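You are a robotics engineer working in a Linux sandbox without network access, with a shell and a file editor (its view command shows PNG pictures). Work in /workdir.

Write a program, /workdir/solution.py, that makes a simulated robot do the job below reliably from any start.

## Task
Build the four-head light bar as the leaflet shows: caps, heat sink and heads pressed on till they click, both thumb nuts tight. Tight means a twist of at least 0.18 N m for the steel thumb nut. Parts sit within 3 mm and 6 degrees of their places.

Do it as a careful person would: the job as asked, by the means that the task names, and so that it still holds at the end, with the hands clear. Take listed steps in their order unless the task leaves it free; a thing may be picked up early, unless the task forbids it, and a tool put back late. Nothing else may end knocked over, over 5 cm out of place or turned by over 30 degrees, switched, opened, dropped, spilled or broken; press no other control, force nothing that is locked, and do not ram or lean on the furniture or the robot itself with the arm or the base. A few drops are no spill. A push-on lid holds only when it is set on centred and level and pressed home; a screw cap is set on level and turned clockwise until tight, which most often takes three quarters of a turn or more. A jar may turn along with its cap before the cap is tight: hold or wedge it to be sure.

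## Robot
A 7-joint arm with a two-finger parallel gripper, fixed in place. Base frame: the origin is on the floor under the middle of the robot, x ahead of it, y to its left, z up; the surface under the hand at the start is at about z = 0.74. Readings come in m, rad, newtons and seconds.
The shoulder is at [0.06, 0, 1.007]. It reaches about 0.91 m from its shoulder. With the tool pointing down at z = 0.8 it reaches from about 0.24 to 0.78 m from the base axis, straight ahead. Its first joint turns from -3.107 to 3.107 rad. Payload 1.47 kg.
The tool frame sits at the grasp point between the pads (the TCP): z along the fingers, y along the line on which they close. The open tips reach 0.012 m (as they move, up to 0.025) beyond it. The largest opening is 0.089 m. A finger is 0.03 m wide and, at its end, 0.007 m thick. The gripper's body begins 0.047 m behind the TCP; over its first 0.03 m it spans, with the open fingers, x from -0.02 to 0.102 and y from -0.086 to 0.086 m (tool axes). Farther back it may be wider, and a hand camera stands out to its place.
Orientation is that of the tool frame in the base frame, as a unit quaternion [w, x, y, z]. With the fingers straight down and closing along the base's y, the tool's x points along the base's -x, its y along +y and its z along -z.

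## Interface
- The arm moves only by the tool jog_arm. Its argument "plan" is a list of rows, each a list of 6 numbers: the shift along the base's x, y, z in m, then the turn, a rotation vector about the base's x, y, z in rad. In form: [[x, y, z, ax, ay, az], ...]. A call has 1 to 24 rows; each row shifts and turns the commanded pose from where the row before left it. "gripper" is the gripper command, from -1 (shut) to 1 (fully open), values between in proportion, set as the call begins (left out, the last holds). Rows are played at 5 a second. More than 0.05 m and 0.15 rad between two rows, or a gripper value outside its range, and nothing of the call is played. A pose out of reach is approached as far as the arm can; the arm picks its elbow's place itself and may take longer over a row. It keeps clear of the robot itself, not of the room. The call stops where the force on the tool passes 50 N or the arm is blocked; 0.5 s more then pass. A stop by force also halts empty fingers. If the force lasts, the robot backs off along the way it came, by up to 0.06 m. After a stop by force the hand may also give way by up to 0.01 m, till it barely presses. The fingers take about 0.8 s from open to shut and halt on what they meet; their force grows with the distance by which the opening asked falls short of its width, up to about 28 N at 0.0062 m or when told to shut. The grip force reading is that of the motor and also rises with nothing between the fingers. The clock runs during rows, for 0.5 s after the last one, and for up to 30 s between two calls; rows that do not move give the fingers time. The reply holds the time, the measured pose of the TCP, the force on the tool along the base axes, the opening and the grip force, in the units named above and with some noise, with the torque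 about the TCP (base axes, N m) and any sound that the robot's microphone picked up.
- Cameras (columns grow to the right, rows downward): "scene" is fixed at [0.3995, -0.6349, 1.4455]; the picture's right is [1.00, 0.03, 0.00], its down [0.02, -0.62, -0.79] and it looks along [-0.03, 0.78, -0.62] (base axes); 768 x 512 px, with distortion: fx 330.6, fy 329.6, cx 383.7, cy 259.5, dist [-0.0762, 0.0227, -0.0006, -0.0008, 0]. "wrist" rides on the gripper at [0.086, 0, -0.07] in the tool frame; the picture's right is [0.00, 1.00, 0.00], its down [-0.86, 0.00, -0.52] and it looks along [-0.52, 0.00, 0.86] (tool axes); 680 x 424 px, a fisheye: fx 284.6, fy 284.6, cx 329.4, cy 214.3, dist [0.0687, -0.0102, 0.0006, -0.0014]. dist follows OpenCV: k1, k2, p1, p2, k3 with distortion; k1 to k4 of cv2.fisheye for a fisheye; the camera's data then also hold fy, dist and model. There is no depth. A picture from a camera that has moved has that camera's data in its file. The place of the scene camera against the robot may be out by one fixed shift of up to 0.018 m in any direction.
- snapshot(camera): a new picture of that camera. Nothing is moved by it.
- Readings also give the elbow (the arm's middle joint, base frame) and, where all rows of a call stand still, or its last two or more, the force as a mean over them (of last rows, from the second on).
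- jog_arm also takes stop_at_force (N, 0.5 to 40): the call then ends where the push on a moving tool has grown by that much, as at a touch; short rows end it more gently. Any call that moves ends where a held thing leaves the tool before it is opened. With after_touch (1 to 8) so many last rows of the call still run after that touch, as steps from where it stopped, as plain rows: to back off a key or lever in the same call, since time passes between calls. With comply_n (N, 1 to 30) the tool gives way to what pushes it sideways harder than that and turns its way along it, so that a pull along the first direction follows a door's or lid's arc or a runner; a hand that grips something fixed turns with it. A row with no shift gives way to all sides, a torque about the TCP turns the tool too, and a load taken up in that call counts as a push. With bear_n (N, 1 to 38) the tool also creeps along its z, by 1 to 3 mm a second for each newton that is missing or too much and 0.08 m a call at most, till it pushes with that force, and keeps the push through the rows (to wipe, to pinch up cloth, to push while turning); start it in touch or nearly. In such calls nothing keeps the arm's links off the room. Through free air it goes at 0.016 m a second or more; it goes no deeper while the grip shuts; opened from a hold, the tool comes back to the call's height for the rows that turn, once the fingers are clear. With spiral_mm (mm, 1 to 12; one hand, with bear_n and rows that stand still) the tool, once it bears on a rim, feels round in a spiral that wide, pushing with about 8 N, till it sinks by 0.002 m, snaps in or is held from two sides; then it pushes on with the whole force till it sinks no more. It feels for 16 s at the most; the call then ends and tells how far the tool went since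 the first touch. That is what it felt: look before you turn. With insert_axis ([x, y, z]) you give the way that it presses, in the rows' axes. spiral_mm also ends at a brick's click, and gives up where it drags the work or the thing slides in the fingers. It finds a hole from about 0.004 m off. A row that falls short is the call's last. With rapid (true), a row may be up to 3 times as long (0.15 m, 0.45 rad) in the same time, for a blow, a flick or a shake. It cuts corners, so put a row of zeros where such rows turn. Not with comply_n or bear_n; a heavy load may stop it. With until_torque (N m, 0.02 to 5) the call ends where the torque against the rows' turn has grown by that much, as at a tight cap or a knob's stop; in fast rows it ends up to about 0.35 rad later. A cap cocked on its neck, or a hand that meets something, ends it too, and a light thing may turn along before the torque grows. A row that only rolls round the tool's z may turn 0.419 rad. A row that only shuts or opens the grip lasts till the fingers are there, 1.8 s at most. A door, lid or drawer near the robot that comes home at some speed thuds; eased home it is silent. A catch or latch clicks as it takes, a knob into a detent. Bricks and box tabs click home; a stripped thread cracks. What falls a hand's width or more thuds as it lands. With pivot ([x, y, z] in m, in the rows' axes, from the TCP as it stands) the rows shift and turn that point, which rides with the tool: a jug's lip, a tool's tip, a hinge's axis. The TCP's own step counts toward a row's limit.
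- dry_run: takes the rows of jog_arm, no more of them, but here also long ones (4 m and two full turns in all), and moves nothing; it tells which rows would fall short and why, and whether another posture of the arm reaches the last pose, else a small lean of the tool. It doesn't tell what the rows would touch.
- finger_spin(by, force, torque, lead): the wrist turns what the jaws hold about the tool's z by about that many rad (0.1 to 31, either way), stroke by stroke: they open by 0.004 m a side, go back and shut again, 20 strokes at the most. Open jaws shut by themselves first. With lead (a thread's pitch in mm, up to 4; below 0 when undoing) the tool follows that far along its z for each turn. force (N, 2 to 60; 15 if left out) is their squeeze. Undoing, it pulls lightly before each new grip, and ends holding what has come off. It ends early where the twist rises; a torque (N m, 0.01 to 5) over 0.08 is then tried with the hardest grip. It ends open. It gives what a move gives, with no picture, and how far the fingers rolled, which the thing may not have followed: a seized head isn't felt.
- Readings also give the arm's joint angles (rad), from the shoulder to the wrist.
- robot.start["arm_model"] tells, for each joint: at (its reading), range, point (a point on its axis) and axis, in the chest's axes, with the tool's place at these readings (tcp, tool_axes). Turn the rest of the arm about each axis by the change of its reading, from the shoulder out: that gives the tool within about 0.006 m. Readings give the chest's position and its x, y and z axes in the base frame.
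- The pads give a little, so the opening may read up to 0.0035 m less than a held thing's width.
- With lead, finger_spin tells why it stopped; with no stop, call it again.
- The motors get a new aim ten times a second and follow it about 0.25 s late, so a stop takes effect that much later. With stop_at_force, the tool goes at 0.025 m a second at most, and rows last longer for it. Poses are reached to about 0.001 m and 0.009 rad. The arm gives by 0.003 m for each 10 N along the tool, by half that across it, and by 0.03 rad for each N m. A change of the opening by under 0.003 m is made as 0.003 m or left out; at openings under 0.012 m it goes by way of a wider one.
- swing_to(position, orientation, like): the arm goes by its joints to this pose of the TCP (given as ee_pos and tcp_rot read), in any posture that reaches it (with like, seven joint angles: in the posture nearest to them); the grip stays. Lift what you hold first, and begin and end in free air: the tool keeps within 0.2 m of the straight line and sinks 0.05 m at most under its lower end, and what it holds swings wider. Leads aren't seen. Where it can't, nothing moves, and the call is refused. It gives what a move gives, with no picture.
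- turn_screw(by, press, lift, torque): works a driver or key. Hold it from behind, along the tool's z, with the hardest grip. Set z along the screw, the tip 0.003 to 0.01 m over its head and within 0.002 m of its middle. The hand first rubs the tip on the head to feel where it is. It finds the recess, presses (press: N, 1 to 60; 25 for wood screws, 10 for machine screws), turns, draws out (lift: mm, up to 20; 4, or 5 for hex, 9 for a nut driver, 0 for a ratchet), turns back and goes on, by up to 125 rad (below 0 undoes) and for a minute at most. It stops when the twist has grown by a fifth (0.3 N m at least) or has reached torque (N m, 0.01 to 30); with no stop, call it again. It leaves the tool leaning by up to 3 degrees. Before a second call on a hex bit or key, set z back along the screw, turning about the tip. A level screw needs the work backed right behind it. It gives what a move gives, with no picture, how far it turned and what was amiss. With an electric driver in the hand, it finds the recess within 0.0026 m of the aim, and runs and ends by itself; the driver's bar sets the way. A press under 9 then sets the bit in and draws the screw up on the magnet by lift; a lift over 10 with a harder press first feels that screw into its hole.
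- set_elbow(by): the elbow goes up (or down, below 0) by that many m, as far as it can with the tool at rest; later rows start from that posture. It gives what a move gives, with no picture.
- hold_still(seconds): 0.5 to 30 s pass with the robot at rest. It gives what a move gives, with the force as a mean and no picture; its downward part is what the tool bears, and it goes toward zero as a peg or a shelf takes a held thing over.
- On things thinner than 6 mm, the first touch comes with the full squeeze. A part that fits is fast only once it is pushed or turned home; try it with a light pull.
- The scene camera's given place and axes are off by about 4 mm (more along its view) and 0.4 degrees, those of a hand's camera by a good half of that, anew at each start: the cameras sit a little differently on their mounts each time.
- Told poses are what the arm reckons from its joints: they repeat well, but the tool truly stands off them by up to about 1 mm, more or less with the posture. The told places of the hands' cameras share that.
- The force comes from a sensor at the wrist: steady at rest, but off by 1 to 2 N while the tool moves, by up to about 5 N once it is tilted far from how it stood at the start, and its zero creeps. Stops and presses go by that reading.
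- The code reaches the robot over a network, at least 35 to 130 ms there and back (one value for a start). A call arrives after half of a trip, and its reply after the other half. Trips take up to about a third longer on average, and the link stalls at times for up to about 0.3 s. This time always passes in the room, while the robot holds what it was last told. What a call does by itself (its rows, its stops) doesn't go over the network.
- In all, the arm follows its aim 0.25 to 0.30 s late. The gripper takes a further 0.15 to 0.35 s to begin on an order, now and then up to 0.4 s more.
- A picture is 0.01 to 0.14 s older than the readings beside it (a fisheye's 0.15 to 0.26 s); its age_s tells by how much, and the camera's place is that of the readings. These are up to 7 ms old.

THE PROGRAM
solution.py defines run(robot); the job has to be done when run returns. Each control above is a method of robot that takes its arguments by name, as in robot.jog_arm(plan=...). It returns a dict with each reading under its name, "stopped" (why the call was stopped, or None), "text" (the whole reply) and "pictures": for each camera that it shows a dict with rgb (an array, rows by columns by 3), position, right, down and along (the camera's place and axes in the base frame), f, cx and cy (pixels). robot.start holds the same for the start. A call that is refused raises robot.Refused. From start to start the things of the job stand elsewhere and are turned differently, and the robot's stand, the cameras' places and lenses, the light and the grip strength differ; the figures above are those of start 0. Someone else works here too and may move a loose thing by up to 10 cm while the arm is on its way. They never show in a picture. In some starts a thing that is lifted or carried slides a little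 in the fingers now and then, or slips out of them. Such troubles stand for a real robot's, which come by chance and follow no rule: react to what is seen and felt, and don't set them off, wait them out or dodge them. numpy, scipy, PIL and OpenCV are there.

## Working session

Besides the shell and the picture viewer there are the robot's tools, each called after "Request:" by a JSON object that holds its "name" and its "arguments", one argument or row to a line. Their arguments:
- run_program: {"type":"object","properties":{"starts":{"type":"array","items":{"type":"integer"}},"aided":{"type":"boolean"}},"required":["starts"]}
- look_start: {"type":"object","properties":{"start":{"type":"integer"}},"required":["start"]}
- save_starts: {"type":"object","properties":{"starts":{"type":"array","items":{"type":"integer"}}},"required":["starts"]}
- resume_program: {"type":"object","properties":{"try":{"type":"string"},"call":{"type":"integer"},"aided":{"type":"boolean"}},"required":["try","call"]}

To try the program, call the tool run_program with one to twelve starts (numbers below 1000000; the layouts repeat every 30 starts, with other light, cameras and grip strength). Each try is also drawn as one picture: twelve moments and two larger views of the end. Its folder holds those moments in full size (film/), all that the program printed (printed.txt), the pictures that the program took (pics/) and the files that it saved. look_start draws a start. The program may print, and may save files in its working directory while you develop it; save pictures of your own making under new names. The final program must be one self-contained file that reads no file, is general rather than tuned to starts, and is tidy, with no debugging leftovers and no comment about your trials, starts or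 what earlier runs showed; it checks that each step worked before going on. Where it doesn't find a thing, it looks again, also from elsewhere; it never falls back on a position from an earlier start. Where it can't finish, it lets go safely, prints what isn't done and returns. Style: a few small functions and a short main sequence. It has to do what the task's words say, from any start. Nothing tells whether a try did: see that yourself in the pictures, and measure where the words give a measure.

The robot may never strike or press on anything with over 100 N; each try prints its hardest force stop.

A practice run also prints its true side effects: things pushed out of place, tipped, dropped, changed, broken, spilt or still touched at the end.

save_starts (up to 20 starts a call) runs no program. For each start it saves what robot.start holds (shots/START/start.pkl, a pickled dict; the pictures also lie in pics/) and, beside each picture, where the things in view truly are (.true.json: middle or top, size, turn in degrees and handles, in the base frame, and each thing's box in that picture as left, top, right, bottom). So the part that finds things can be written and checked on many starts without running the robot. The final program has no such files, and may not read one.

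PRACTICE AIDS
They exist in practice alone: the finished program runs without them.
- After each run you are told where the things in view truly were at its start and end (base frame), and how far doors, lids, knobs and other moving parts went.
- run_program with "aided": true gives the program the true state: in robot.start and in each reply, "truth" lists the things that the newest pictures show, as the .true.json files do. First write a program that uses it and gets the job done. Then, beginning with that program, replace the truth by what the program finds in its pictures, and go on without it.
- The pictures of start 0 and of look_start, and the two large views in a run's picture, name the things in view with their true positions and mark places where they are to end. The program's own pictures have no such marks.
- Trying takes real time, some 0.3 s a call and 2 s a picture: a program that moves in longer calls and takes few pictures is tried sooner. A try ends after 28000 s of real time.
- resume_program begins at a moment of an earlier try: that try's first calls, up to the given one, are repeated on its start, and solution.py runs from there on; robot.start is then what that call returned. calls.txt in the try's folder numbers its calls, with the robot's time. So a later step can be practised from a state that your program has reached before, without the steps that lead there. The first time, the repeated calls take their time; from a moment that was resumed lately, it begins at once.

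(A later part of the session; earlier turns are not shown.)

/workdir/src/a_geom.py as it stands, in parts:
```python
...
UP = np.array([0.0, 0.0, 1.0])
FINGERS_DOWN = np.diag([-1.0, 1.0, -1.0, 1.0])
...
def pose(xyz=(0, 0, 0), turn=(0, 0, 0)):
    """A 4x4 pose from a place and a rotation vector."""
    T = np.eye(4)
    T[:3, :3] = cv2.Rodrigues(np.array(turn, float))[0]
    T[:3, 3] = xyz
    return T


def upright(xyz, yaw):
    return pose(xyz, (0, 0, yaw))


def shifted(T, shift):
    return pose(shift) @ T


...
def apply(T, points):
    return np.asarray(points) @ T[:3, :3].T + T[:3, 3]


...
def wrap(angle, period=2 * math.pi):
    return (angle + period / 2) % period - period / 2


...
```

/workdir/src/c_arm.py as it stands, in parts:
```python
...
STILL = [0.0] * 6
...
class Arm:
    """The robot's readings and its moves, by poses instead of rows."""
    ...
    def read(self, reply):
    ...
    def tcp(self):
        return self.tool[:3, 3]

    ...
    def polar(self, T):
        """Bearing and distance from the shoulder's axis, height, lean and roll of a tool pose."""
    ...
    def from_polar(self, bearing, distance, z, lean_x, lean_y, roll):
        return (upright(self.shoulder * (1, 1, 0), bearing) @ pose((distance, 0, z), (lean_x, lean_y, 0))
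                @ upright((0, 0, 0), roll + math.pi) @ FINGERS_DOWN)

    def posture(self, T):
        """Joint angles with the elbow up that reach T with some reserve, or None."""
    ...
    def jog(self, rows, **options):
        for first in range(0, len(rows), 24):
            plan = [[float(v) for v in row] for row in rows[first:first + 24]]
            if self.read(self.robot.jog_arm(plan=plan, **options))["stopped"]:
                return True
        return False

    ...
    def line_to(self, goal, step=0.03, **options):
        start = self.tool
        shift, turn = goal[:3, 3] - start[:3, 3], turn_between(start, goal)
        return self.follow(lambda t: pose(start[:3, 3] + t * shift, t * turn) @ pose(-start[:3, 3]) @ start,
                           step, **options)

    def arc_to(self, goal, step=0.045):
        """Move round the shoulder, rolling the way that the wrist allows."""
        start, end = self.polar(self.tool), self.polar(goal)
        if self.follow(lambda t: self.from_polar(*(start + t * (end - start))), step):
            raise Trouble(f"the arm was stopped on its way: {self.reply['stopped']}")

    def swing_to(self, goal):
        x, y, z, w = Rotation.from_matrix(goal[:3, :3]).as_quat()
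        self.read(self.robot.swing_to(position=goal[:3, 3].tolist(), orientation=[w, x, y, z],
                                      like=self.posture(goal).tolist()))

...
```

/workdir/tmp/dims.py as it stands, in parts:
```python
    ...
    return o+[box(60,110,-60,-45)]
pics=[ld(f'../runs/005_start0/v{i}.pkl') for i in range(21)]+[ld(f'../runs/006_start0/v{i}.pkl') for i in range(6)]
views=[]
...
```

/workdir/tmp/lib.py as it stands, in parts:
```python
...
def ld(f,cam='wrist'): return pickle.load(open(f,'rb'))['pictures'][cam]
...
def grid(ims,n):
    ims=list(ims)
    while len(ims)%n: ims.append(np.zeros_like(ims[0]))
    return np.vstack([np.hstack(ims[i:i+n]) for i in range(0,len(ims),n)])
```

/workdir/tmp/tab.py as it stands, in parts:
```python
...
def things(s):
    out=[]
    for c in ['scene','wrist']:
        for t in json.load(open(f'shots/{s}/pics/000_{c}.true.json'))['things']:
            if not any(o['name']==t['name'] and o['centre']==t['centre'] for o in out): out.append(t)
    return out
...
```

```bash
cd /workdir; cat src/c_arm.py src/d_models.py src/e_find.py; cat tmp/build.sh tmp/lib.py tmp/tab.py tmp/m_survey.py
```

```text
# ---------------------------------------------------------------- the arm

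MAX_GAP = 0.089
STILL = [0.0] * 6
WRIST_SOLIDS = [box(84, 104, -200, -80), box(80, 40, -125, -47, x=62)]


def tip_depth(gap):
    """How far the finger tips reach beyond the TCP at this opening."""
    return math.sqrt(0.055 ** 2 - (gap / 2 - 0.009) ** 2) - 0.030


def hand_solids(gap):
    """Boxes around the palm, the fingers and their links, in the tool frame."""
    tip, half = tip_depth(gap) / MM, gap / 2 / MM
    solids = [box(44, 104, -60, -47), box(76, 104, -80, -60)]
    for side in (-1, 1):
        for wide, thick, low, high in ((31, 7.5, 0, 14), (31, 13, 12, 42), (26, 24, 42, 54),
                                       (24, 42, 54, 95)):
            solids.append(box(wide, thick, tip - high, tip - low, y=side * (half + thick / 2)))
    return solids


class Arm:
    """The robot's readings and its moves, by poses instead of rows."""

    def __init__(self, robot):
        self.robot = robot
        self.model = robot.start["arm_model"]
        self.chest = np.array(robot.start["chest position"])
        self.shoulder = self.chest + self.model["point"][1]
        self.mount = np.eye(4)
        self.read(robot.start)
        self.camera = inverse(self.tool) @ View(robot.start["pictures"]["wrist"]).told

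    def read(self, reply):
        w, x, y, z = reply["tcp_rot"]
        self.tool = pose(reply["ee_pos"], Rotation.from_quat([x, y, z, w]).as_rotvec())
        self.joints = np.array(reply["joint angles"])
        self.gap = reply["finger_gap"]
        self.force = np.array(reply.get("mean force", reply["force"]))
        self.reply = reply
        return reply

    @property
    def tcp(self):
        return self.tool[:3, 3]

    def forward(self, joints):
        """The tool's pose at these joint angles, and its motion for a turn of each joint."""
        T, lines = np.eye(4), []
        for angle, at, point, axis in zip(joints, *(self.model[k] for k in ("at", "point", "axis"))):
            point, axis = self.chest + point, np.array(axis)
            lines.append((apply(T, point), T[:3, :3] @ axis))
            T = T @ pose(point, axis * (angle - at)) @ pose(-point)
        home = pose(self.chest + self.model["tcp"])
        home[:3, :3] = np.transpose(self.model["tool_axes"])
        T = T @ home
        points, axes = np.transpose(lines, (1, 0, 2))
        return T, np.c_[np.cross(axes, T[:3, 3] - points), axes].T

    def polar(self, T):
        """Bearing and distance from the shoulder's axis, height, lean and roll of a tool pose."""
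        x, y, _ = T[:3, 3] - self.shoulder
        bearing = math.atan2(y, x)
        local = upright((0, 0, 0), -bearing) @ T
        axis = np.cross(-UP, local[:3, 2])
        lean = axis * lean_of(T) / max(norm(axis), 1e-9)
        roll = yaw_of(pose(turn=-lean) @ local)
        return np.array([bearing, math.hypot(x, y), T[2, 3], lean[0], lean[1], roll])

    def from_polar(self, bearing, distance, z, lean_x, lean_y, roll):
        return (upright(self.shoulder * (1, 1, 0), bearing) @ pose((distance, 0, z), (lean_x, lean_y, 0))
                @ upright((0, 0, 0), roll + math.pi) @ FINGERS_DOWN)

    def posture(self, T):
        """Joint angles with the elbow up that reach T with some reserve, or None."""
        bearing, *_, roll = self.polar(T)
        joints, free = np.array([bearing, 0.5, 0, 1.5, 0, 1.0, -roll]), [0, 1, 3, 4, 5, 6]
        for _ in range(30):
            now, slopes = self.forward(joints)
            miss = np.r_[T[:3, 3] - now[:3, 3], turn_between(now, T)]
            if norm(miss) < 5e-4:
                low, high = np.transpose(self.model["range"])
                fits = np.all((joints > low + 0.15) & (joints < high - 0.15))
                return joints if fits and joints[3] > 0.68 else None
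            J = slopes[:, free]
            joints[free] += np.clip(np.linalg.solve(J.T @ J + 1e-4 * np.eye(6), J.T @ miss), -0.4, 0.4)
        return None

    def jog(self, rows, **options):
        for first in range(0, len(rows), 24):
            plan = [[float(v) for v in row] for row in rows[first:first + 24]]
            if self.read(self.robot.jog_arm(plan=plan, **options))["stopped"]:
                return True
        return False

    def follow(self, place, step, **options):
        """Move along place(0..1), easing in and out. True if the move was stopped."""
        def rows(count):
            poses = [place(0.5 * t + 0.25 - 0.25 * math.cos(math.pi * t))
                     for t in np.linspace(0, 1, count + 1)]
            return np.array([np.r_[b[:3, 3] - a[:3, 3], turn_between(a, b)]
                             for a, b in zip(poses, poses[1:])])
        probe = 16 * rows(16)
        need = max(np.linalg.norm(probe[:, :3], axis=1).max() / step,
                   np.linalg.norm(probe[:, 3:], axis=1).max() / 0.14)
        return self.jog(rows(math.ceil(need + 1e-6)), **options)

    def line_to(self, goal, step=0.03, **options):
        start = self.tool
        shift, turn = goal[:3, 3] - start[:3, 3], turn_between(start, goal)
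        return self.follow(lambda t: pose(start[:3, 3] + t * shift, t * turn) @ pose(-start[:3, 3]) @ start,
                           step, **options)

    def arc_to(self, goal, step=0.045):
        """Move round the shoulder, rolling the way that the wrist allows."""
        start, end = self.polar(self.tool), self.polar(goal)
        if self.follow(lambda t: self.from_polar(*(start + t * (end - start))), step):
            raise Trouble(f"the arm was stopped on its way: {self.reply['stopped']}")

    def swing_to(self, goal):
        x, y, z, w = Rotation.from_matrix(goal[:3, :3]).as_quat()
        self.read(self.robot.swing_to(position=goal[:3, 3].tolist(), orientation=[w, x, y, z],
                                      like=self.posture(goal).tolist()))

    def set_gap(self, gap):
        self.jog([STILL], gripper=float(np.clip(2 * gap / MAX_GAP - 1, -1, 1)))

    def look(self, held=()):
        picture = self.robot.snapshot(camera="wrist")["pictures"]["wrist"]
        return View(picture, self.mount, [apply(self.tool, s) for s in [*hand_solids(self.gap), *held]])


# ---------------------------------------------------------------- the kit (sizes in mm)
# The bar's frame: origin on the bench under its middle, x along it, y toward its back.

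BENCH_Z = 0.74
PLATE_TOP, BLOCK_TOP, POST_TOP = 40.0, 85.0, 104.5
POSTS = (-155.4, -51.8, 51.8, 155.4)
STUDS = [(x, y) for x in (-103.6, 103.6) for y in (-37.0, 37.0)]
SCREWS = (-208.0, 208.0)

POST_SOLIDS = [box(13.2, 13.2, PLATE_TOP, POST_TOP, x, bevel=1) for x in POSTS]
FOOT_SOLIDS = [cylinder(29.2, PLATE_TOP, 45.8, x) for x in POSTS]
BLOCK_SOLIDS = [box(44.3, 100.6, PLATE_TOP, BLOCK_TOP, x, bevel=1.5) for x in (-212.5, 212.5)]
BAR_LOOK = [Patch("dark", POST_SOLIDS + FOOT_SOLIDS + BLOCK_SOLIDS)]


# ---------------------------------------------------------------- finding things

def nudged(T, x):
    """T shifted by x[:3] and turned about its own origin by x[3:]."""
    return pose(T[:3, 3] + x[:3], x[3:6]) @ pose(-T[:3, 3]) @ T


def fit(views, look, T, spread, reaches=(6, 3, 2), hidden_by=()):
    """Move T till the model's outline lies on the pictures' edges. Also gives the share that does."""
    spread = np.r_[np.maximum(spread, 1e-7), 0.3]
    for reach in reaches:
        edges = [find_edges(view, look, T, reach, hidden_by) for view in views]
        strength = np.concatenate([e.strength for e in edges])
        if len(strength) < 12:
            return T, 0.0

        def misses(x):
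            return np.concatenate([e.misses(nudged(T, x), x[6]) for e in edges])

        x = solve(misses, strength, spread, max(0.8, reach / 2))
        share = float(np.mean(strength * (np.abs(misses(x)) < 0.9)))
        T = nudged(T, x)
    return T, share


def calibrate(views, bar, mount):
    """The bar's pose and the camera's true seat on the hand, from pictures of the bar."""
    spread = np.r_[[0.004] * 3, 1e-7, 1e-7, 0.01, [0.003] * 3, [0.005] * 3, 0.3]
    for reach in (8, 5, 3, 2, 2):
        edges = [find_edges(view, BAR_LOOK, bar, reach) for view in views]

        def misses(x):
            for view in views:
                view.remount(mount @ pose(x[6:9], x[9:12]))
            return np.concatenate([e.misses(nudged(bar, x), x[12]) for e in edges])

        x = solve(misses, np.concatenate([e.strength for e in edges]), spread, max(0.8, reach / 2))
        misses(x)
        bar, mount = nudged(bar, x), mount @ pose(x[6:9], x[9:12])
    return bar, mount


class Chart:
    """A level grid of square cells, on which pictures are laid out as seen from above."""

    def __init__(self, frame, low, high, cell):
        self.frame, self.low, self.cell = frame, np.array(low), cell
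        x, y = np.meshgrid(*[np.arange(a, b, cell) for a, b in zip(low, high)])
        self.points = apply(frame, np.stack([x, y, 0 * x], -1))

    def lay(self, view, image, height):
        """The image at that height over the chart, with NaN where the picture doesn't show it."""
        pixels = view.project(self.points + height * UP).astype(np.float32)
        return cv2.remap(np.where(view.free, image, np.nan).astype(np.float32), pixels, None,
                         cv2.INTER_LINEAR, borderValue=np.nan)

    def place(self, row, column, yaw=0.0):
        return self.frame @ upright([*(self.low + self.cell * np.array([column, row])), 0], yaw)

    def stencil(self, solids, yaw, radius):
        """The solids' footprints, turned by yaw, on a square of cells round their origin."""
        half = math.ceil(radius / self.cell)
        out = np.zeros((2 * half + 1,) * 2, np.uint8)
        for solid in solids:
            corners = apply(upright((0, 0, 0), yaw), solid)[:, :2] / self.cell + half
            cv2.fillConvexPoly(out, cv2.convexHull(np.round(corners * 16).astype(np.int32)), 1, shift=4)
        return out.astype(np.float32)


def spot_bar(view):
    """The bar's rough pose in an overview: a light plate with dark posts between dark blocks."""
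    chart = Chart(upright((0, 0, BENCH_Z), 0), (-0.2, -0.95), (1.15, 0.95), 0.004)
    light = np.nan_to_num(np.log(chart.lay(view, view.channel("bright"), 0.045) + 20), nan=4.3)
    found = []
    for yaw in np.radians(np.arange(-180, 0, 2.5)):
        plate, dark, near = (chart.stencil(solids, yaw, 0.27) for solids in (
            [box(380, 100, 0, 0)], FOOT_SOLIDS + BLOCK_SOLIDS, [box(500, 130, 0, 0)]))
        pattern = plate * (1 - dark) - 2 * dark
        score = cv2.filter2D(light, -1, near * (pattern - pattern.sum() / near.sum()))
        found.append((score.max(), chart.place(*np.unravel_index(score.argmax(), score.shape), yaw)))
    rough = max(found, key=lambda f: f[0])[1]
    return fit([view], BAR_LOOK, rough, [0.01, 0.01, 0.003, 0, 0, 0.05], (8, 5, 3, 2))


#!/bin/bash
# usage: build.sh main_file
cat /workdir/src/[a-y]_*.py "$@" > /workdir/solution.py
import glob, pickle, json, sys, os
for _f in sorted(glob.glob('/workdir/src/[a-y]_*.py')): exec(compile(open(_f).read(),_f,'exec'))
def ld(f,cam='wrist'): return pickle.load(open(f,'rb'))['pictures'][cam]
NOM=np.eye(4); _a=np.array([-0.5172,0,0.8558]); NOM[:3]=np.c_[[0,1,0],np.cross(_a,[0,1,0]),_a,[0.086,0,-0.07]]
def draw(view,edges,T,zoom=3,crop=None,gamma=0.7):
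    im=(255*(view.rgb[:,:,::-1]/255.)**gamma).astype(np.uint8)
    im=cv2.resize(im,None,fx=zoom,fy=zoom,interpolation=cv2.INTER_CUBIC)
    px=view.project(apply(T,edges.points)); m=edges.misses(T)
    for p,s,e in zip(px,edges.strength,m):
        cv2.circle(im,tuple(np.round(((p+0.5)*zoom-0.5)*8).astype(int)),8,(0,255,0) if s>0.3 and abs(e)<1 else (0,0,255),-1,shift=3)
    if crop is not None:
        c=((px.mean(0) if len(px) else np.array([340,212]))*zoom).astype(int); im=cv2.getRectSubPix(im,(crop,crop),(float(c[0]),float(c[1])))
    return im
def grid(ims,n):
    ims=list(ims)
    while len(ims)%n: ims.append(np.zeros_like(ims[0]))
    return np.vstack([np.hstack(ims[i:i+n]) for i in range(0,len(ims),n)])
import pickle, numpy as np, cv2, json
def things(s):
    out=[]
    for c in ['scene','wrist']:
        for t in json.load(open(f'shots/{s}/pics/000_{c}.true.json'))['things']:
            if not any(o['name']==t['name'] and o['centre']==t['centre'] for o in out): out.append(t)
    return out
if __name__=='__main__':
  names=set()
  for s in range(30):
    T=things(s)
    names|={t['name'] for t in T}
    c=[t for t in T if 'cover' in t['name']][0]
    r=[(round(float(np.hypot(*t['centre'][:2])),2),t['name'][:8]) for t in T]
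    print(s,c['centre'],c['yaw'],'rmin',min(r),'rmax',max(r),'tilted',[(t['name'],t['tilt']) for t in T if t['tilt']], set(t['foot_top_z'][0] for t in T))
  print(names)
import pickle, time
def run(robot):
    arm=Arm(robot); t0=time.time()
    rec=[]
    def shot():
        arm.jog([STILL])
        r=robot.snapshot(camera='wrist'); p=r['pictures']['wrist']
        rec.append(dict(pic=p,tool=arm.tool,gap=arm.gap,joints=arm.joints,truth=r.get('truth')))
        c=inverse(arm.tool)@View(p).told
        print(len(rec),round(time.time()-t0,1),arm.reply['time_s'],arm.polar(arm.tool).round(2),arm.joints,(c[:3,3]*1e3).round(1),p['age_s'])
    arm.swing_to(arm.from_polar(0,0.5,1.2,0,-0.5,0)); shot()
    B=np.radians(np.arange(-50,91,20))
    for b in B: arm.arc_to(arm.from_polar(b,0.70,1.02,0,-0.5,0)); shot()
    for b in np.radians(np.arange(90,-61,-30)): arm.arc_to(arm.from_polar(b,0.38,1.0,0,-0.4,0)); shot()
    pickle.dump(rec,open('rec.pkl','wb'))
```

View /workdir/start0/pics/000_scene.png

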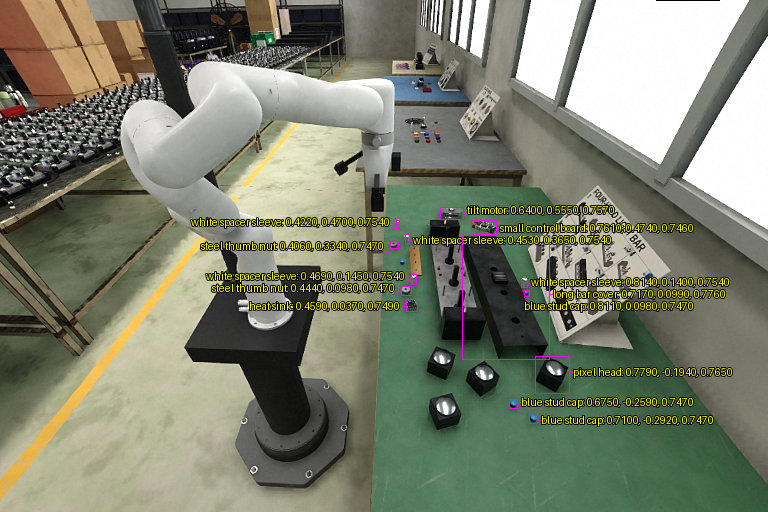

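View /workdir/start0/pics/000_wrist.png

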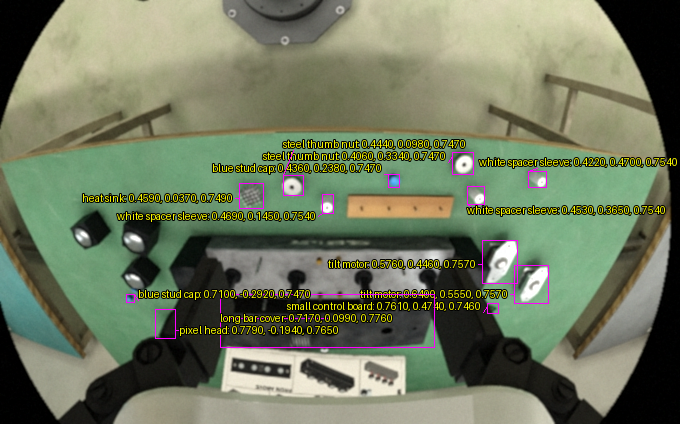

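```bash
cd /workdir; python3 -c "
import cv2
for f in ['l','l0','l1','l2','l3','l4','l5']:
    print(f,cv2.imread(f'tmp/{f}.png').shape)
"; ls runs runs/005_start0 | head -80; cat shots/21/pics/000_wrist.true.json | head -60; python3 -c "
import sys; sys.path.insert(0,'tmp')
from tab import things
for t in things(21): print(t['name'],t['centre'],t['yaw'],t['size'],t['foot_top_z'])
"
```

```text
l (424, 680, 3)
l0 (1000, 1400, 3)
l1 (1000, 1400, 3)
l2 (1400, 1500, 3)
l3 (1000, 1400, 3)
l4 (1000, 1400, 3)
l5 (1000, 1400, 3)
runs:
002_start1
004_start0
005_start0
006_start0
007_start2
007_start7

runs/005_start0:
calls.txt
film
film.png
pics
printed.txt
solution.py
v0.pkl
v1.pkl
v10.pkl
v11.pkl
v12.pkl
v13.pkl
v14.pkl
v15.pkl
v16.pkl
v17.pkl
v18.pkl
v19.pkl
v2.pkl
v20.pkl
v21.pkl
v22.pkl
v23.pkl
v24.pkl
v25.pkl
v26.pkl
v27.pkl
v28.pkl
v29.pkl
v3.pkl
v30.pkl
v31.pkl
v32.pkl
v33.pkl
v34.pkl
v35.pkl
v36.pkl
v37.pkl
v38.pkl
v39.pkl
v4.pkl
v40.pkl
v41.pkl
v5.pkl
v6.pkl
v7.pkl
v8.pkl
v9.pkl
{"time_s": 0.0, "things": [{"name": "white spacer sleeve", "centre": [0.322, 0.159, 0.754], "size": [0.015, 0.015, 0.028], "yaw": -7.0, "tilt": 0, "foot_top_z": [0.74, 0.767], "box": [369, 13, 387, 30]}, {"name": "white spacer sleeve", "centre": [0.357, 0.07, 0.754], "size": [0.015, 0.015, 0.028], "yaw": -27.0, "tilt": 0, "foot_top_z": [0.74, 0.767], "box": [290, 43, 305, 58]}, {"name": "white spacer sleeve", "centre": [0.324, 0.24, 0.754], "size": [0.015, 0.015, 0.028], "yaw": 158.0, "tilt": 0, "foot_top_z": [0.74, 0.767], "box": [435, 20, 459, 39]}, {"name": "white spacer sleeve", "centre": [0.33, -0.358, 0.754], "size": [0.015, 0.015, 0.028], "yaw": 74.0, "tilt": 0, "foot_top_z": [0.74, 0.767], "box": [23, 72, 38, 89]}, {"name": "tilt motor", "centre": [0.733, 0.268, 0.757], "size": [0.092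, 0.044, 0.034], "yaw": 142.0, "tilt": 0, "foot_top_z": [0.74, 0.774], "box": [400, 273, 439, 315]}, {"name": "tilt motor", "centre": [0.5, 0.179, 0.757], "size": [0.092, 0.044, 0.034], "yaw": -123.0, "tilt": 0, "foot_top_z": [0.74, 0.774], "box": [354, 142, 418, 196]}, {"name": "small control board", "centre": [0.476, 0.327, 0.746], "size": [0.05, 0.088, 0.012], "yaw": -157.0, "tilt": 0, "foot_top_z": [0.74, 0.752], "box": [453, 121, 516, 180]}, {"name": "long bar cover", "centre": [0.662, -0.13, 0.776], "size": [0.47, 0.111, 0.072], "yaw": -90.0, "tilt": 0, "foot_top_z": [0.74, 0.812], "box": [65, 224, 328, 306]}, {"name": "blue stud cap", "centre": [0.378, -0.199, 0.747], "size": [0.014, 0.014, 0.014], "yaw": -140.0, "tilt": 0, "foot_top_z": [0.74, 0.753], "box": [103, 83, 117, 97]}, {"name": "blue stud cap", "centre": [0.305, 0.003, 0.747], "size": [0.014, 0.014, 0.014], "yaw": -22.0, "tilt": 0, "foot_top_z": [0.74, 0.753], "box": [231, 3, 249, 18]}, {"name": "blue stud cap", "centre": [0.478, -0.468, 0.747], "size": [0.014, 0.014, 0.014], "yaw": 120.0, "tilt": 0, "foot_top_z": [0.74, 0.753]}, {"name": "blue stud cap", "centre": [0.396, -0.419, 0.747], "size": [0.014, 0.014, 0.014], "yaw": 79.0, "tilt": 0, "foot_top_z": [0.74, 0.753], "box": [21, 117, 33, 130]}, {"name": "heat sink", "centre": [0.392, -0.367, 0.749], "size": [0.024, 0.024, 0.018], "yaw": -137.0, "tilt": 0, "foot_top_z": [0.74, 0.758], "box": [30, 103, 52, 131]}, {"name": "steel thumb nut", "centre": [0.418, 0.142, 0.747], "size": [0.026, 0.026, 0.015], "yaw": -88.0, "tilt": 0, "foot_top_z": [0.74, 0.755], "box": [349, 90, 372, 114]}, {"name": "steel thumb nut", "centre": [0.327, -0.136, 0.747], "size": [0.026, 0.026, 0.015], "yaw": -46.0, "tilt": 0, "foot_top_z": [0.74, 0.755], "box": [125, 31, 153,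 59]}, {"name": "pixel head", "centre": [0.352, -0.297, 0.765], "size": [0.05, 0.05, 0.05], "yaw": 130.0, "tilt": 0, "foot_top_z": [0.74, 0.79], "box": [25, 48, 87, 120]}]}white spacer sleeve [0.322, 0.159, 0.754] -7.0 [0.015, 0.015, 0.028] [0.74, 0.767]
white spacer sleeve [0.357, 0.07, 0.754] -27.0 [0.015, 0.015, 0.028] [0.74, 0.767]
white spacer sleeve [0.324, 0.24, 0.754] 158.0 [0.015, 0.015, 0.028] [0.74, 0.767]
white spacer sleeve [0.33, -0.358, 0.754] 74.0 [0.015, 0.015, 0.028] [0.74, 0.767]
tilt motor [0.733, 0.268, 0.757] 142.0 [0.092, 0.044, 0.034] [0.74, 0.774]
tilt motor [0.5, 0.179, 0.757] -123.0 [0.092, 0.044, 0.034] [0.74, 0.774]
small control board [0.476, 0.327, 0.746] -157.0 [0.05, 0.088, 0.012] [0.74, 0.752]
long bar cover [0.662, -0.13, 0.776] -90.0 [0.47, 0.111, 0.072] [0.74, 0.812]
blue stud cap [0.378, -0.199, 0.747] -140.0 [0.014, 0.014, 0.014] [0.74, 0.753]
blue stud cap [0.305, 0.003, 0.747] -22.0 [0.014, 0.014, 0.014] [0.74, 0.753]
blue stud cap [0.478, -0.468, 0.747] 120.0 [0.014, 0.014, 0.014] [0.74, 0.753]
blue stud cap [0.396, -0.419, 0.747] 79.0 [0.014, 0.014, 0.014] [0.74, 0.753]
heat sink [0.392, -0.367, 0.749] -137.0 [0.024, 0.024, 0.018] [0.74, 0.758]
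steel thumb nut [0.418, 0.142, 0.747] -88.0 [0.026, 0.026, 0.015] [0.74, 0.755]
steel thumb nut [0.327, -0.136, 0.747] -46.0 [0.026, 0.026, 0.015] [0.74, 0.755]
pixel head [0.352, -0.297, 0.765] 130.0 [0.05, 0.05, 0.05] [0.74, 0.79]
```

View /workdir/tmp/l.png

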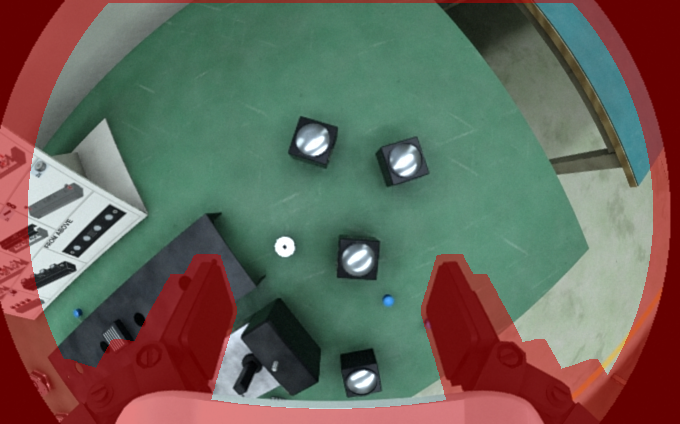

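```bash
cd /workdir; cat tmp/cam.py; cat > tmp/t2.py <<'E'
exec(open('tmp/lib.py').read())
ims=[]
for i in range(0,42):
    p=ld(f'runs/005_start0/v{i}.pkl')
    im=cv2.resize(p['rgb'][:,:,::-1],None,fx=0.4,fy=0.4,interpolation=cv2.INTER_AREA).copy()
    cv2.putText(im,str(i),(5,20),0,0.7,(0,255,255),2)
    ims.append(im)
cv2.imwrite('tmp/l0.png',grid(ims,6))
E
python3 tmp/t2.py
```

```text
import numpy as np, cv2, pickle
def project(pic,P):
    P=np.asarray(P,float); d=P-pic['position']
    x=d@pic['right']; y=d@pic['down']; z=d@pic['along']; k=pic['dist']
    if pic['model']=='fisheye':
        r=np.hypot(x,y)+1e-12; t=np.arctan2(r,z); t2=t*t
        td=t*(1+t2*(k[0]+t2*(k[1]+t2*(k[2]+t2*k[3]))))
        u=x/r*td; v=y/r*td
    else:
        x=x/z;y=y/z;r2=x*x+y*y; g=1+r2*(k[0]+r2*(k[1]+r2*k[4]))
        u=x*g+2*k[2]*x*y+k[3]*(r2+2*x*x); v=y*g+k[2]*(r2+2*y*y)+2*k[3]*x*y
    return np.stack([pic['f']*u+pic['cx'],pic['fy']*v+pic['cy']],-1)
def rays(pic,uv):
    uv=np.asarray(uv,float); u=(uv[...,0]-pic['cx'])/pic['f']; v=(uv[...,1]-pic['cy'])/pic['fy']; k=pic['dist']
    if pic['model']=='fisheye':
        td=np.hypot(u,v)+1e-12; t=td.copy()
        for _ in range(12):
            t2=t*t; t=td/(1+t2*(k[0]+t2*(k[1]+t2*(k[2]+t2*k[3]))))
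        x=u/td*np.sin(t); y=v/td*np.sin(t); z=np.cos(t)
    else:
        x,y=u.copy(),v.copy()
        for _ in range(12):
            r2=x*x+y*y; g=1+r2*(k[0]+r2*(k[1]+r2*k[4]))
            x,y=(u-2*k[2]*x*y-k[3]*(r2+2*x*x))/g,(v-k[2]*(r2+2*y*y)-2*k[3]*x*y)/g
        z=np.ones_like(x)
    d=x[...,None]*pic['right']+y[...,None]*pic['down']+z[...,None]*pic['along']
    return d/np.linalg.norm(d,axis=-1,keepdims=True)
def onz(pic,uv,z):
    d=rays(pic,uv); return pic['position']+d*((z-pic['position'][2])/d[...,2])[...,None]
def virt(pic,along,up,f,W,H):
    along=np.array(along,float);along/=np.linalg.norm(along)
    r=np.cross(along,up);r/=np.linalg.norm(r);dn=np.cross(along,r)
    u,v=np.meshgrid(np.arange(W)-W/2,np.arange(H)-H/2)
    P=pic['position']+u[...,None]/f*r+v[...,None]/f*dn+along
    m=project(pic,P).astype(np.float32)
    return cv2.remap(pic['rgb'][:,:,::-1],m[...,0],m[...,1],cv2.INTER_CUBIC)
def ld(f,cam='wrist'):
    return pickle.load(open(f,'rb'))['pictures'][cam]
def tri(pics,uvs):
    A=np.zeros((3,3));b=np.zeros(3);ds=[]
    for p,uv in zip(pics,uvs):
        d=rays(p,np.array([uv]))[0];M=np.eye(3)-np.outer(d,d);A+=M;b+=M@p['position'];ds.append(M)
    X=np.linalg.solve(A,b)
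    return X,[float(np.linalg.norm(M@(X-p['position']))) for M,p in zip(ds,pics)]
```

View /workdir/tmp/l0.png

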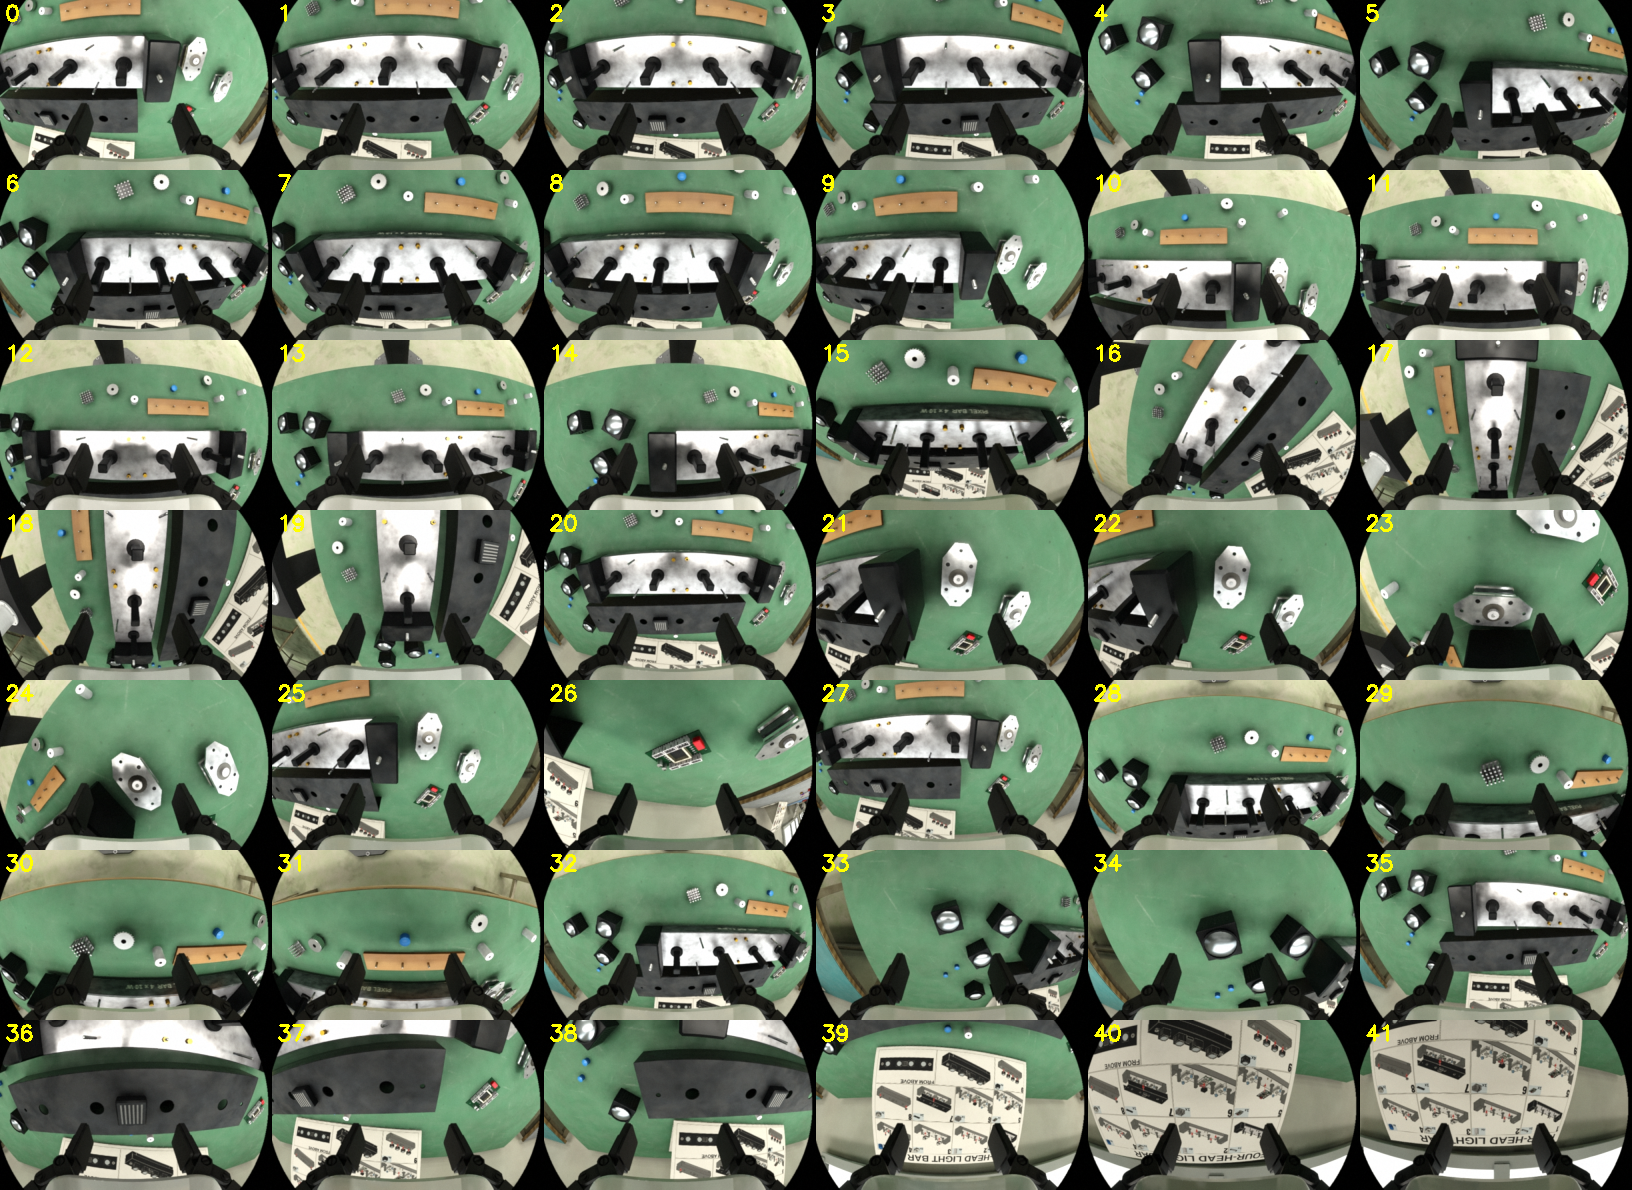

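```bash
cd /workdir; ls runs/006_start0 | head -30; cat > tmp/m_parts.py <<'E'
import pickle, time
def run(robot):
    arm=Arm(robot); t0=time.time()
    rec=[]
    def shot(tag):
        arm.jog([STILL,STILL])
        r=robot.snapshot(camera='wrist'); p=r['pictures']['wrist']
        rec.append(dict(tag=tag,pic=p,tool=arm.tool,gap=arm.gap,joints=arm.joints,truth=r.get('truth')))
        print(len(rec)-1,tag,round(time.time()-t0,1),arm.reply['time_s'],arm.polar(arm.tool).round(2),arm.joints)
        pickle.dump(rec,open('rec.pkl','wb'))
    def tool(xyz,yaw,pitch):
        # yaw: direction in which the camera stands out; pitch<0: tips lean toward the camera side
        return upright(xyz,yaw+math.pi)@FINGERS_DOWN@pose(turn=(0,pitch,0))
    def aim(target,yaw,pitch,dist):
        T=tool((0,0,0),yaw,pitch); C=T@arm.camera
        return shifted(T,np.array(target)-dist*C[:3,2]-C[:3,3])
    def go(T,safe=0.95):
        if arm.posture(T) is None: print('no posture'); return False
        up=shifted(arm.tool,UP*max(0,safe-arm.tcp[2])); arm.line_to(up,0.045)
        arm.arc_to(shifted(T,UP*max(0,safe-T[2,3]))); arm.line_to(T,0.04); return True
    arm.swing_to(arm.from_polar(0,0.5,1.2,0,-0.5,0)); shot('over')
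    bar=upright((0.484,-0.151,0.74),-math.pi/2)
    for x,yaw,pitch in [(-0.12,0,0.5),(0.12,0,0.5),(0.1,0,0),(-0.1,0,0),(0,1.57,0),(0,-1.57,0),(0,1.57,0.5),(0,-1.57,0.5),(-0.1,2.2,0.2),(0.1,-2.6,0.2)]:
        if go(aim(apply(bar,(x,0,0.06)),yaw,pitch,0.22),0.9): shot('bar')
    for name,c,z,y0,d in [('board',(0.476,0.327),0.746,-157,0.15),('motor',(0.5,0.179),0.765,-123,0.15),('nut',(0.418,0.142),0.748,0,0.15),('sleeve',(0.357,0.07),0.755,0,0.15),('cap',(0.305,0.003),0.747,0,0.15),('sink',(0.392,-0.367),0.75,-137,0.17),('head',(0.352,-0.297),0.775,130,0.16)]:
        b=math.atan2(c[1],c[0]-0.06)
        y1=b+wrap(math.radians(y0)-b,math.pi/2)
        for yaw,pitch in [(y1,0.54),(y1,0.0),(y1-1.57,0.0),(y1-1.57,-0.35),(y1+1.57,0.0),(y1+1.57,-0.35)]:
            T=aim((*c,z),yaw,pitch,d)
            if T[2,3]<0.815: T=aim((*c,z),yaw,pitch,d+0.03)
            if go(T,0.88): shot(name)
    for x,yaw,pitch in [(-0.15,0,0.5),(0,0,0.5),(0.15,0,0.5),(0,0,0.1),(0.0,1.57,0.0),(0.2,-1.57,0),(-0.2,1.57,0)]:
        if go(aim((0.662,-0.13-x,0.8),yaw,pitch,0.2),0.92): shot('cover')
E
bash tmp/build.sh tmp/m_parts.py; python3 - <<'E'
exec(open('tmp/lib.py').read())
import sys; sys.path.insert(0,'tmp')
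import cam
for f in sorted(glob.glob('runs/006_start0/*.pkl')):
    p=ld(f); print(f,p['position'].round(3),p['along'].round(2))
E
```

```text
calls.txt
film
film.png
pics
printed.txt
r10.pkl
r11.pkl
r12.pkl
r9.pkl
s10.pkl
s11.pkl
s12.pkl
s9.pkl
solution.py
v0.pkl
v1.pkl
v10.pkl
v11.pkl
v2.pkl
v3.pkl
v4.pkl
v5.pkl
v6.pkl
v7.pkl
v8.pkl
v9.pklTraceback (most recent call last):
  File "<stdin>", line 5, in <module>
  File "<string>", line 3, in ld
KeyError: 'wrist'
```

Request:
{"name": "run_program", "arguments": {
  "starts": [21],
  "aided": true
}}

```text
start 21: the program ran to its end; ended at 399 s after 304 calls; force stops 0; side effects: none; picture: runs/008_start21/film.png
truly, at the start (base frame, m): white spacer sleeve middle [0.322, 0.159, 0.754], turned -7.0 degrees; white spacer sleeve middle [0.357, 0.07, 0.754], turned -27.0 degrees; white spacer sleeve middle [0.324, 0.24, 0.754], turned 158.0 degrees; white spacer sleeve middle [0.33, -0.358, 0.754], turned 74.0 degrees; tilt motor middle [0.733, 0.268, 0.757], turned 142.0 degrees; tilt motor middle [0.5, 0.179, 0.757], turned -123.0 degrees; small control board middle [0.476, 0.327, 0.746], turned -157.0 degrees; long bar cover middle [0.662, -0.13, 0.776], turned -90.0 degrees; blue stud cap middle [0.378, -0.199, 0.747], turned -140.0 degrees; blue stud cap middle [0.305, 0.003, 0.747], turned -22.0 degrees; blue stud cap middle [0.478, -0.468, 0.747], turned 120.0 degrees; blue stud cap middle [0.396, -0.419, 0.747], turned 79.0 degrees; heat sink middle [0.392, -0.367, 0.749], turned -137.0 degrees; steel thumb nut middle [0.418, 0.142, 0.747], turned -88.0 degrees; steel thumb nut middle [0.327, -0.136, 0.747], turned -46.0 degrees; pixel head middle [0.352, -0.297, 0.765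], turned 130.0 degrees
truly, at the end (base frame, m): white spacer sleeve middle [0.322, 0.159, 0.754], turned -7.0 degrees; white spacer sleeve middle [0.357, 0.07, 0.754], turned -27.0 degrees; white spacer sleeve middle [0.324, 0.24, 0.754], turned 158.0 degrees; white spacer sleeve middle [0.33, -0.358, 0.754], turned 74.0 degrees; tilt motor middle [0.733, 0.268, 0.757], turned 142.0 degrees; tilt motor middle [0.554, 0.193, 0.757], turned -122.0 degrees; small control board middle [0.476, 0.327, 0.746], turned -157.0 degrees; long bar cover middle [0.662, -0.13, 0.776], turned -90.0 degrees; blue stud cap middle [0.378, -0.199, 0.747], turned -140.0 degrees; blue stud cap middle [0.305, 0.003, 0.747], turned -22.0 degrees; blue stud cap middle [0.478, -0.468, 0.747], turned 120.0 degrees; blue stud cap middle [0.396, -0.419, 0.747], turned 79.0 degrees; heat sink middle [0.392, -0.367, 0.749], turned -137.0 degrees; steel thumb nut middle [0.418, 0.142, 0.747], turned -88.0 degrees; steel thumb nut middle [0.327, -0.136, 0.747], turned -46.0 degrees; pixel head middle [0.352, -0.297, 0.765], turned 130.0 degrees
ap 280.7 252.1 [-0.02  0.24  0.83 -0.    0.   -1.56] [ 0.014 -0.586 -0.04   2.993 -0.033  0.735  1.578]
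36 cap 286.6 256.7 [-0.13  0.25  0.82  0.35  0.05 -1.44] [ 0.072 -0.463 -0.49   2.913  0.166  0.78   1.089]
37 cap 298.0 266.9 [0.04 0.25 0.83 0.   0.   1.53] [ 0.71  -0.752 -0.801  2.951 -0.681  0.892 -1.038]
38 cap 305.0 271.5 [ 0.16  0.25  0.82 -0.35  0.06  1.41] [ 0.833 -0.435 -0.471  2.871 -0.654  0.935 -0.688]
39 sink 317.3 281.2 [-0.84  0.46  0.82  0.01 -0.54  0.02] [ 0.855 -0.522 -1.864  2.494 -1.778  0.319  1.339]
40 sink 323.2 286.0 [-0.82  0.5   0.83  0.03 -0.01  0.02] [ 1.182 -0.714 -1.887  2.063 -0.806  0.979  0.527]
41 sink 329.6 292.9 [-0.84  0.5   0.83 -0.   -0.   -1.54] [ 1.365 -0.497 -2.149  2.096 -0.565  0.841  1.939]
42 sink 335.6 299.1 [-0.89  0.5   0.82  0.35  0.03 -1.5 ] [ 1.124 -0.667 -2.058  2.061 -0.325  0.834  1.609]
43 sink 345.1 309.5 [-0.83  0.49  0.83  0.    0.    1.58] [ 1.112 -0.993 -1.717  2.039 -1.086  1.208 -0.878]
44 sink 351.0 314.1 [-0.78  0.5   0.84 -0.35 -0.04  1.51] [ 1.389 -0.824 -1.817  2.004 -1.206  1.337 -0.635]
45 head 357.5 321.3 [-0.78  0.38  0.83 -0.04 -0.54 -0.09] [ 0.405 -0.782 -1.412  2.791 -1.806  0.623  1.351]
46 head 364.0 326.1 [-0.79  0.41  0.84 -0.01 -0.01 -0.08] [ 0.843 -0.726 -1.56   2.358 -0.906  1.018  0.74 ]
47 head 370.8 332.9 [-0.79  0.42  0.84 -0.    0.   -1.65] [ 0.88  -0.316 -1.662  2.391 -0.461  0.775  1.995]
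48 head 377.1 337.5 [-0.84  0.42  0.84  0.35 -0.01 -1.6 ] [ 0.688 -0.632 -1.669  2.389 -0.403  0.768  1.761]
49 head 387.2 348.0 [-0.8   0.42  0.84 -0.   -0.    1.5 ] [ 0.869 -1.091 -1.487  2.316 -1.157  1.309 -0.695]
50 head 393.1 352.7 [-0.74  0.42  0.84 -0.34  0.05  1.44] [ 1.19  -0.864 -1.593  2.238 -1.166  1.447 -0.497]
51 cover 399.2 359.1 [ 0.04  0.57  0.9  -0.01 -0.51 -0.04] [ 1.874 -0.785 -1.716  2.14  -1.365  0.719  0.932]
52 cover 405.4 363.5 [-0.22  0.58  0.9   0.11 -0.49  0.23] [ 1.62  -0.904 -1.716  2.075 -1.295  0.714  0.552]
53 cover 411.2 367.9 [-0.46  0.63  0.9   0.22 -0.45  0.46] [ 1.532 -1.061 -1.752  1.843 -1.192  0.789  0.159]
54 cover 416.7 372.3 [-0.21  0.62  0.9   0.02 -0.1   0.21] [ 2.08  -0.97  -1.848  1.508 -0.967  1.285  0.3  ]
55 cover 423.5 378.7 [-0.18  0.61  0.9  -0.    0.    1.76] [ 2.129 -1.101 -1.716  1.426 -1.084  1.511 -1.21 ]
56 cover 432.1 388.7 [-0.52  0.7   0.9   0.01 -0.   -1.05] [ 2.255 -1.133 -2.122  0.768 -0.876  1.543  1.318]
57 cover 444.3 398.6 [ 0.15  0.61  0.9  -0.    0.    1.42] [ 2.445 -1.103 -1.703  1.443 -1.091  1.513 -0.867]
```

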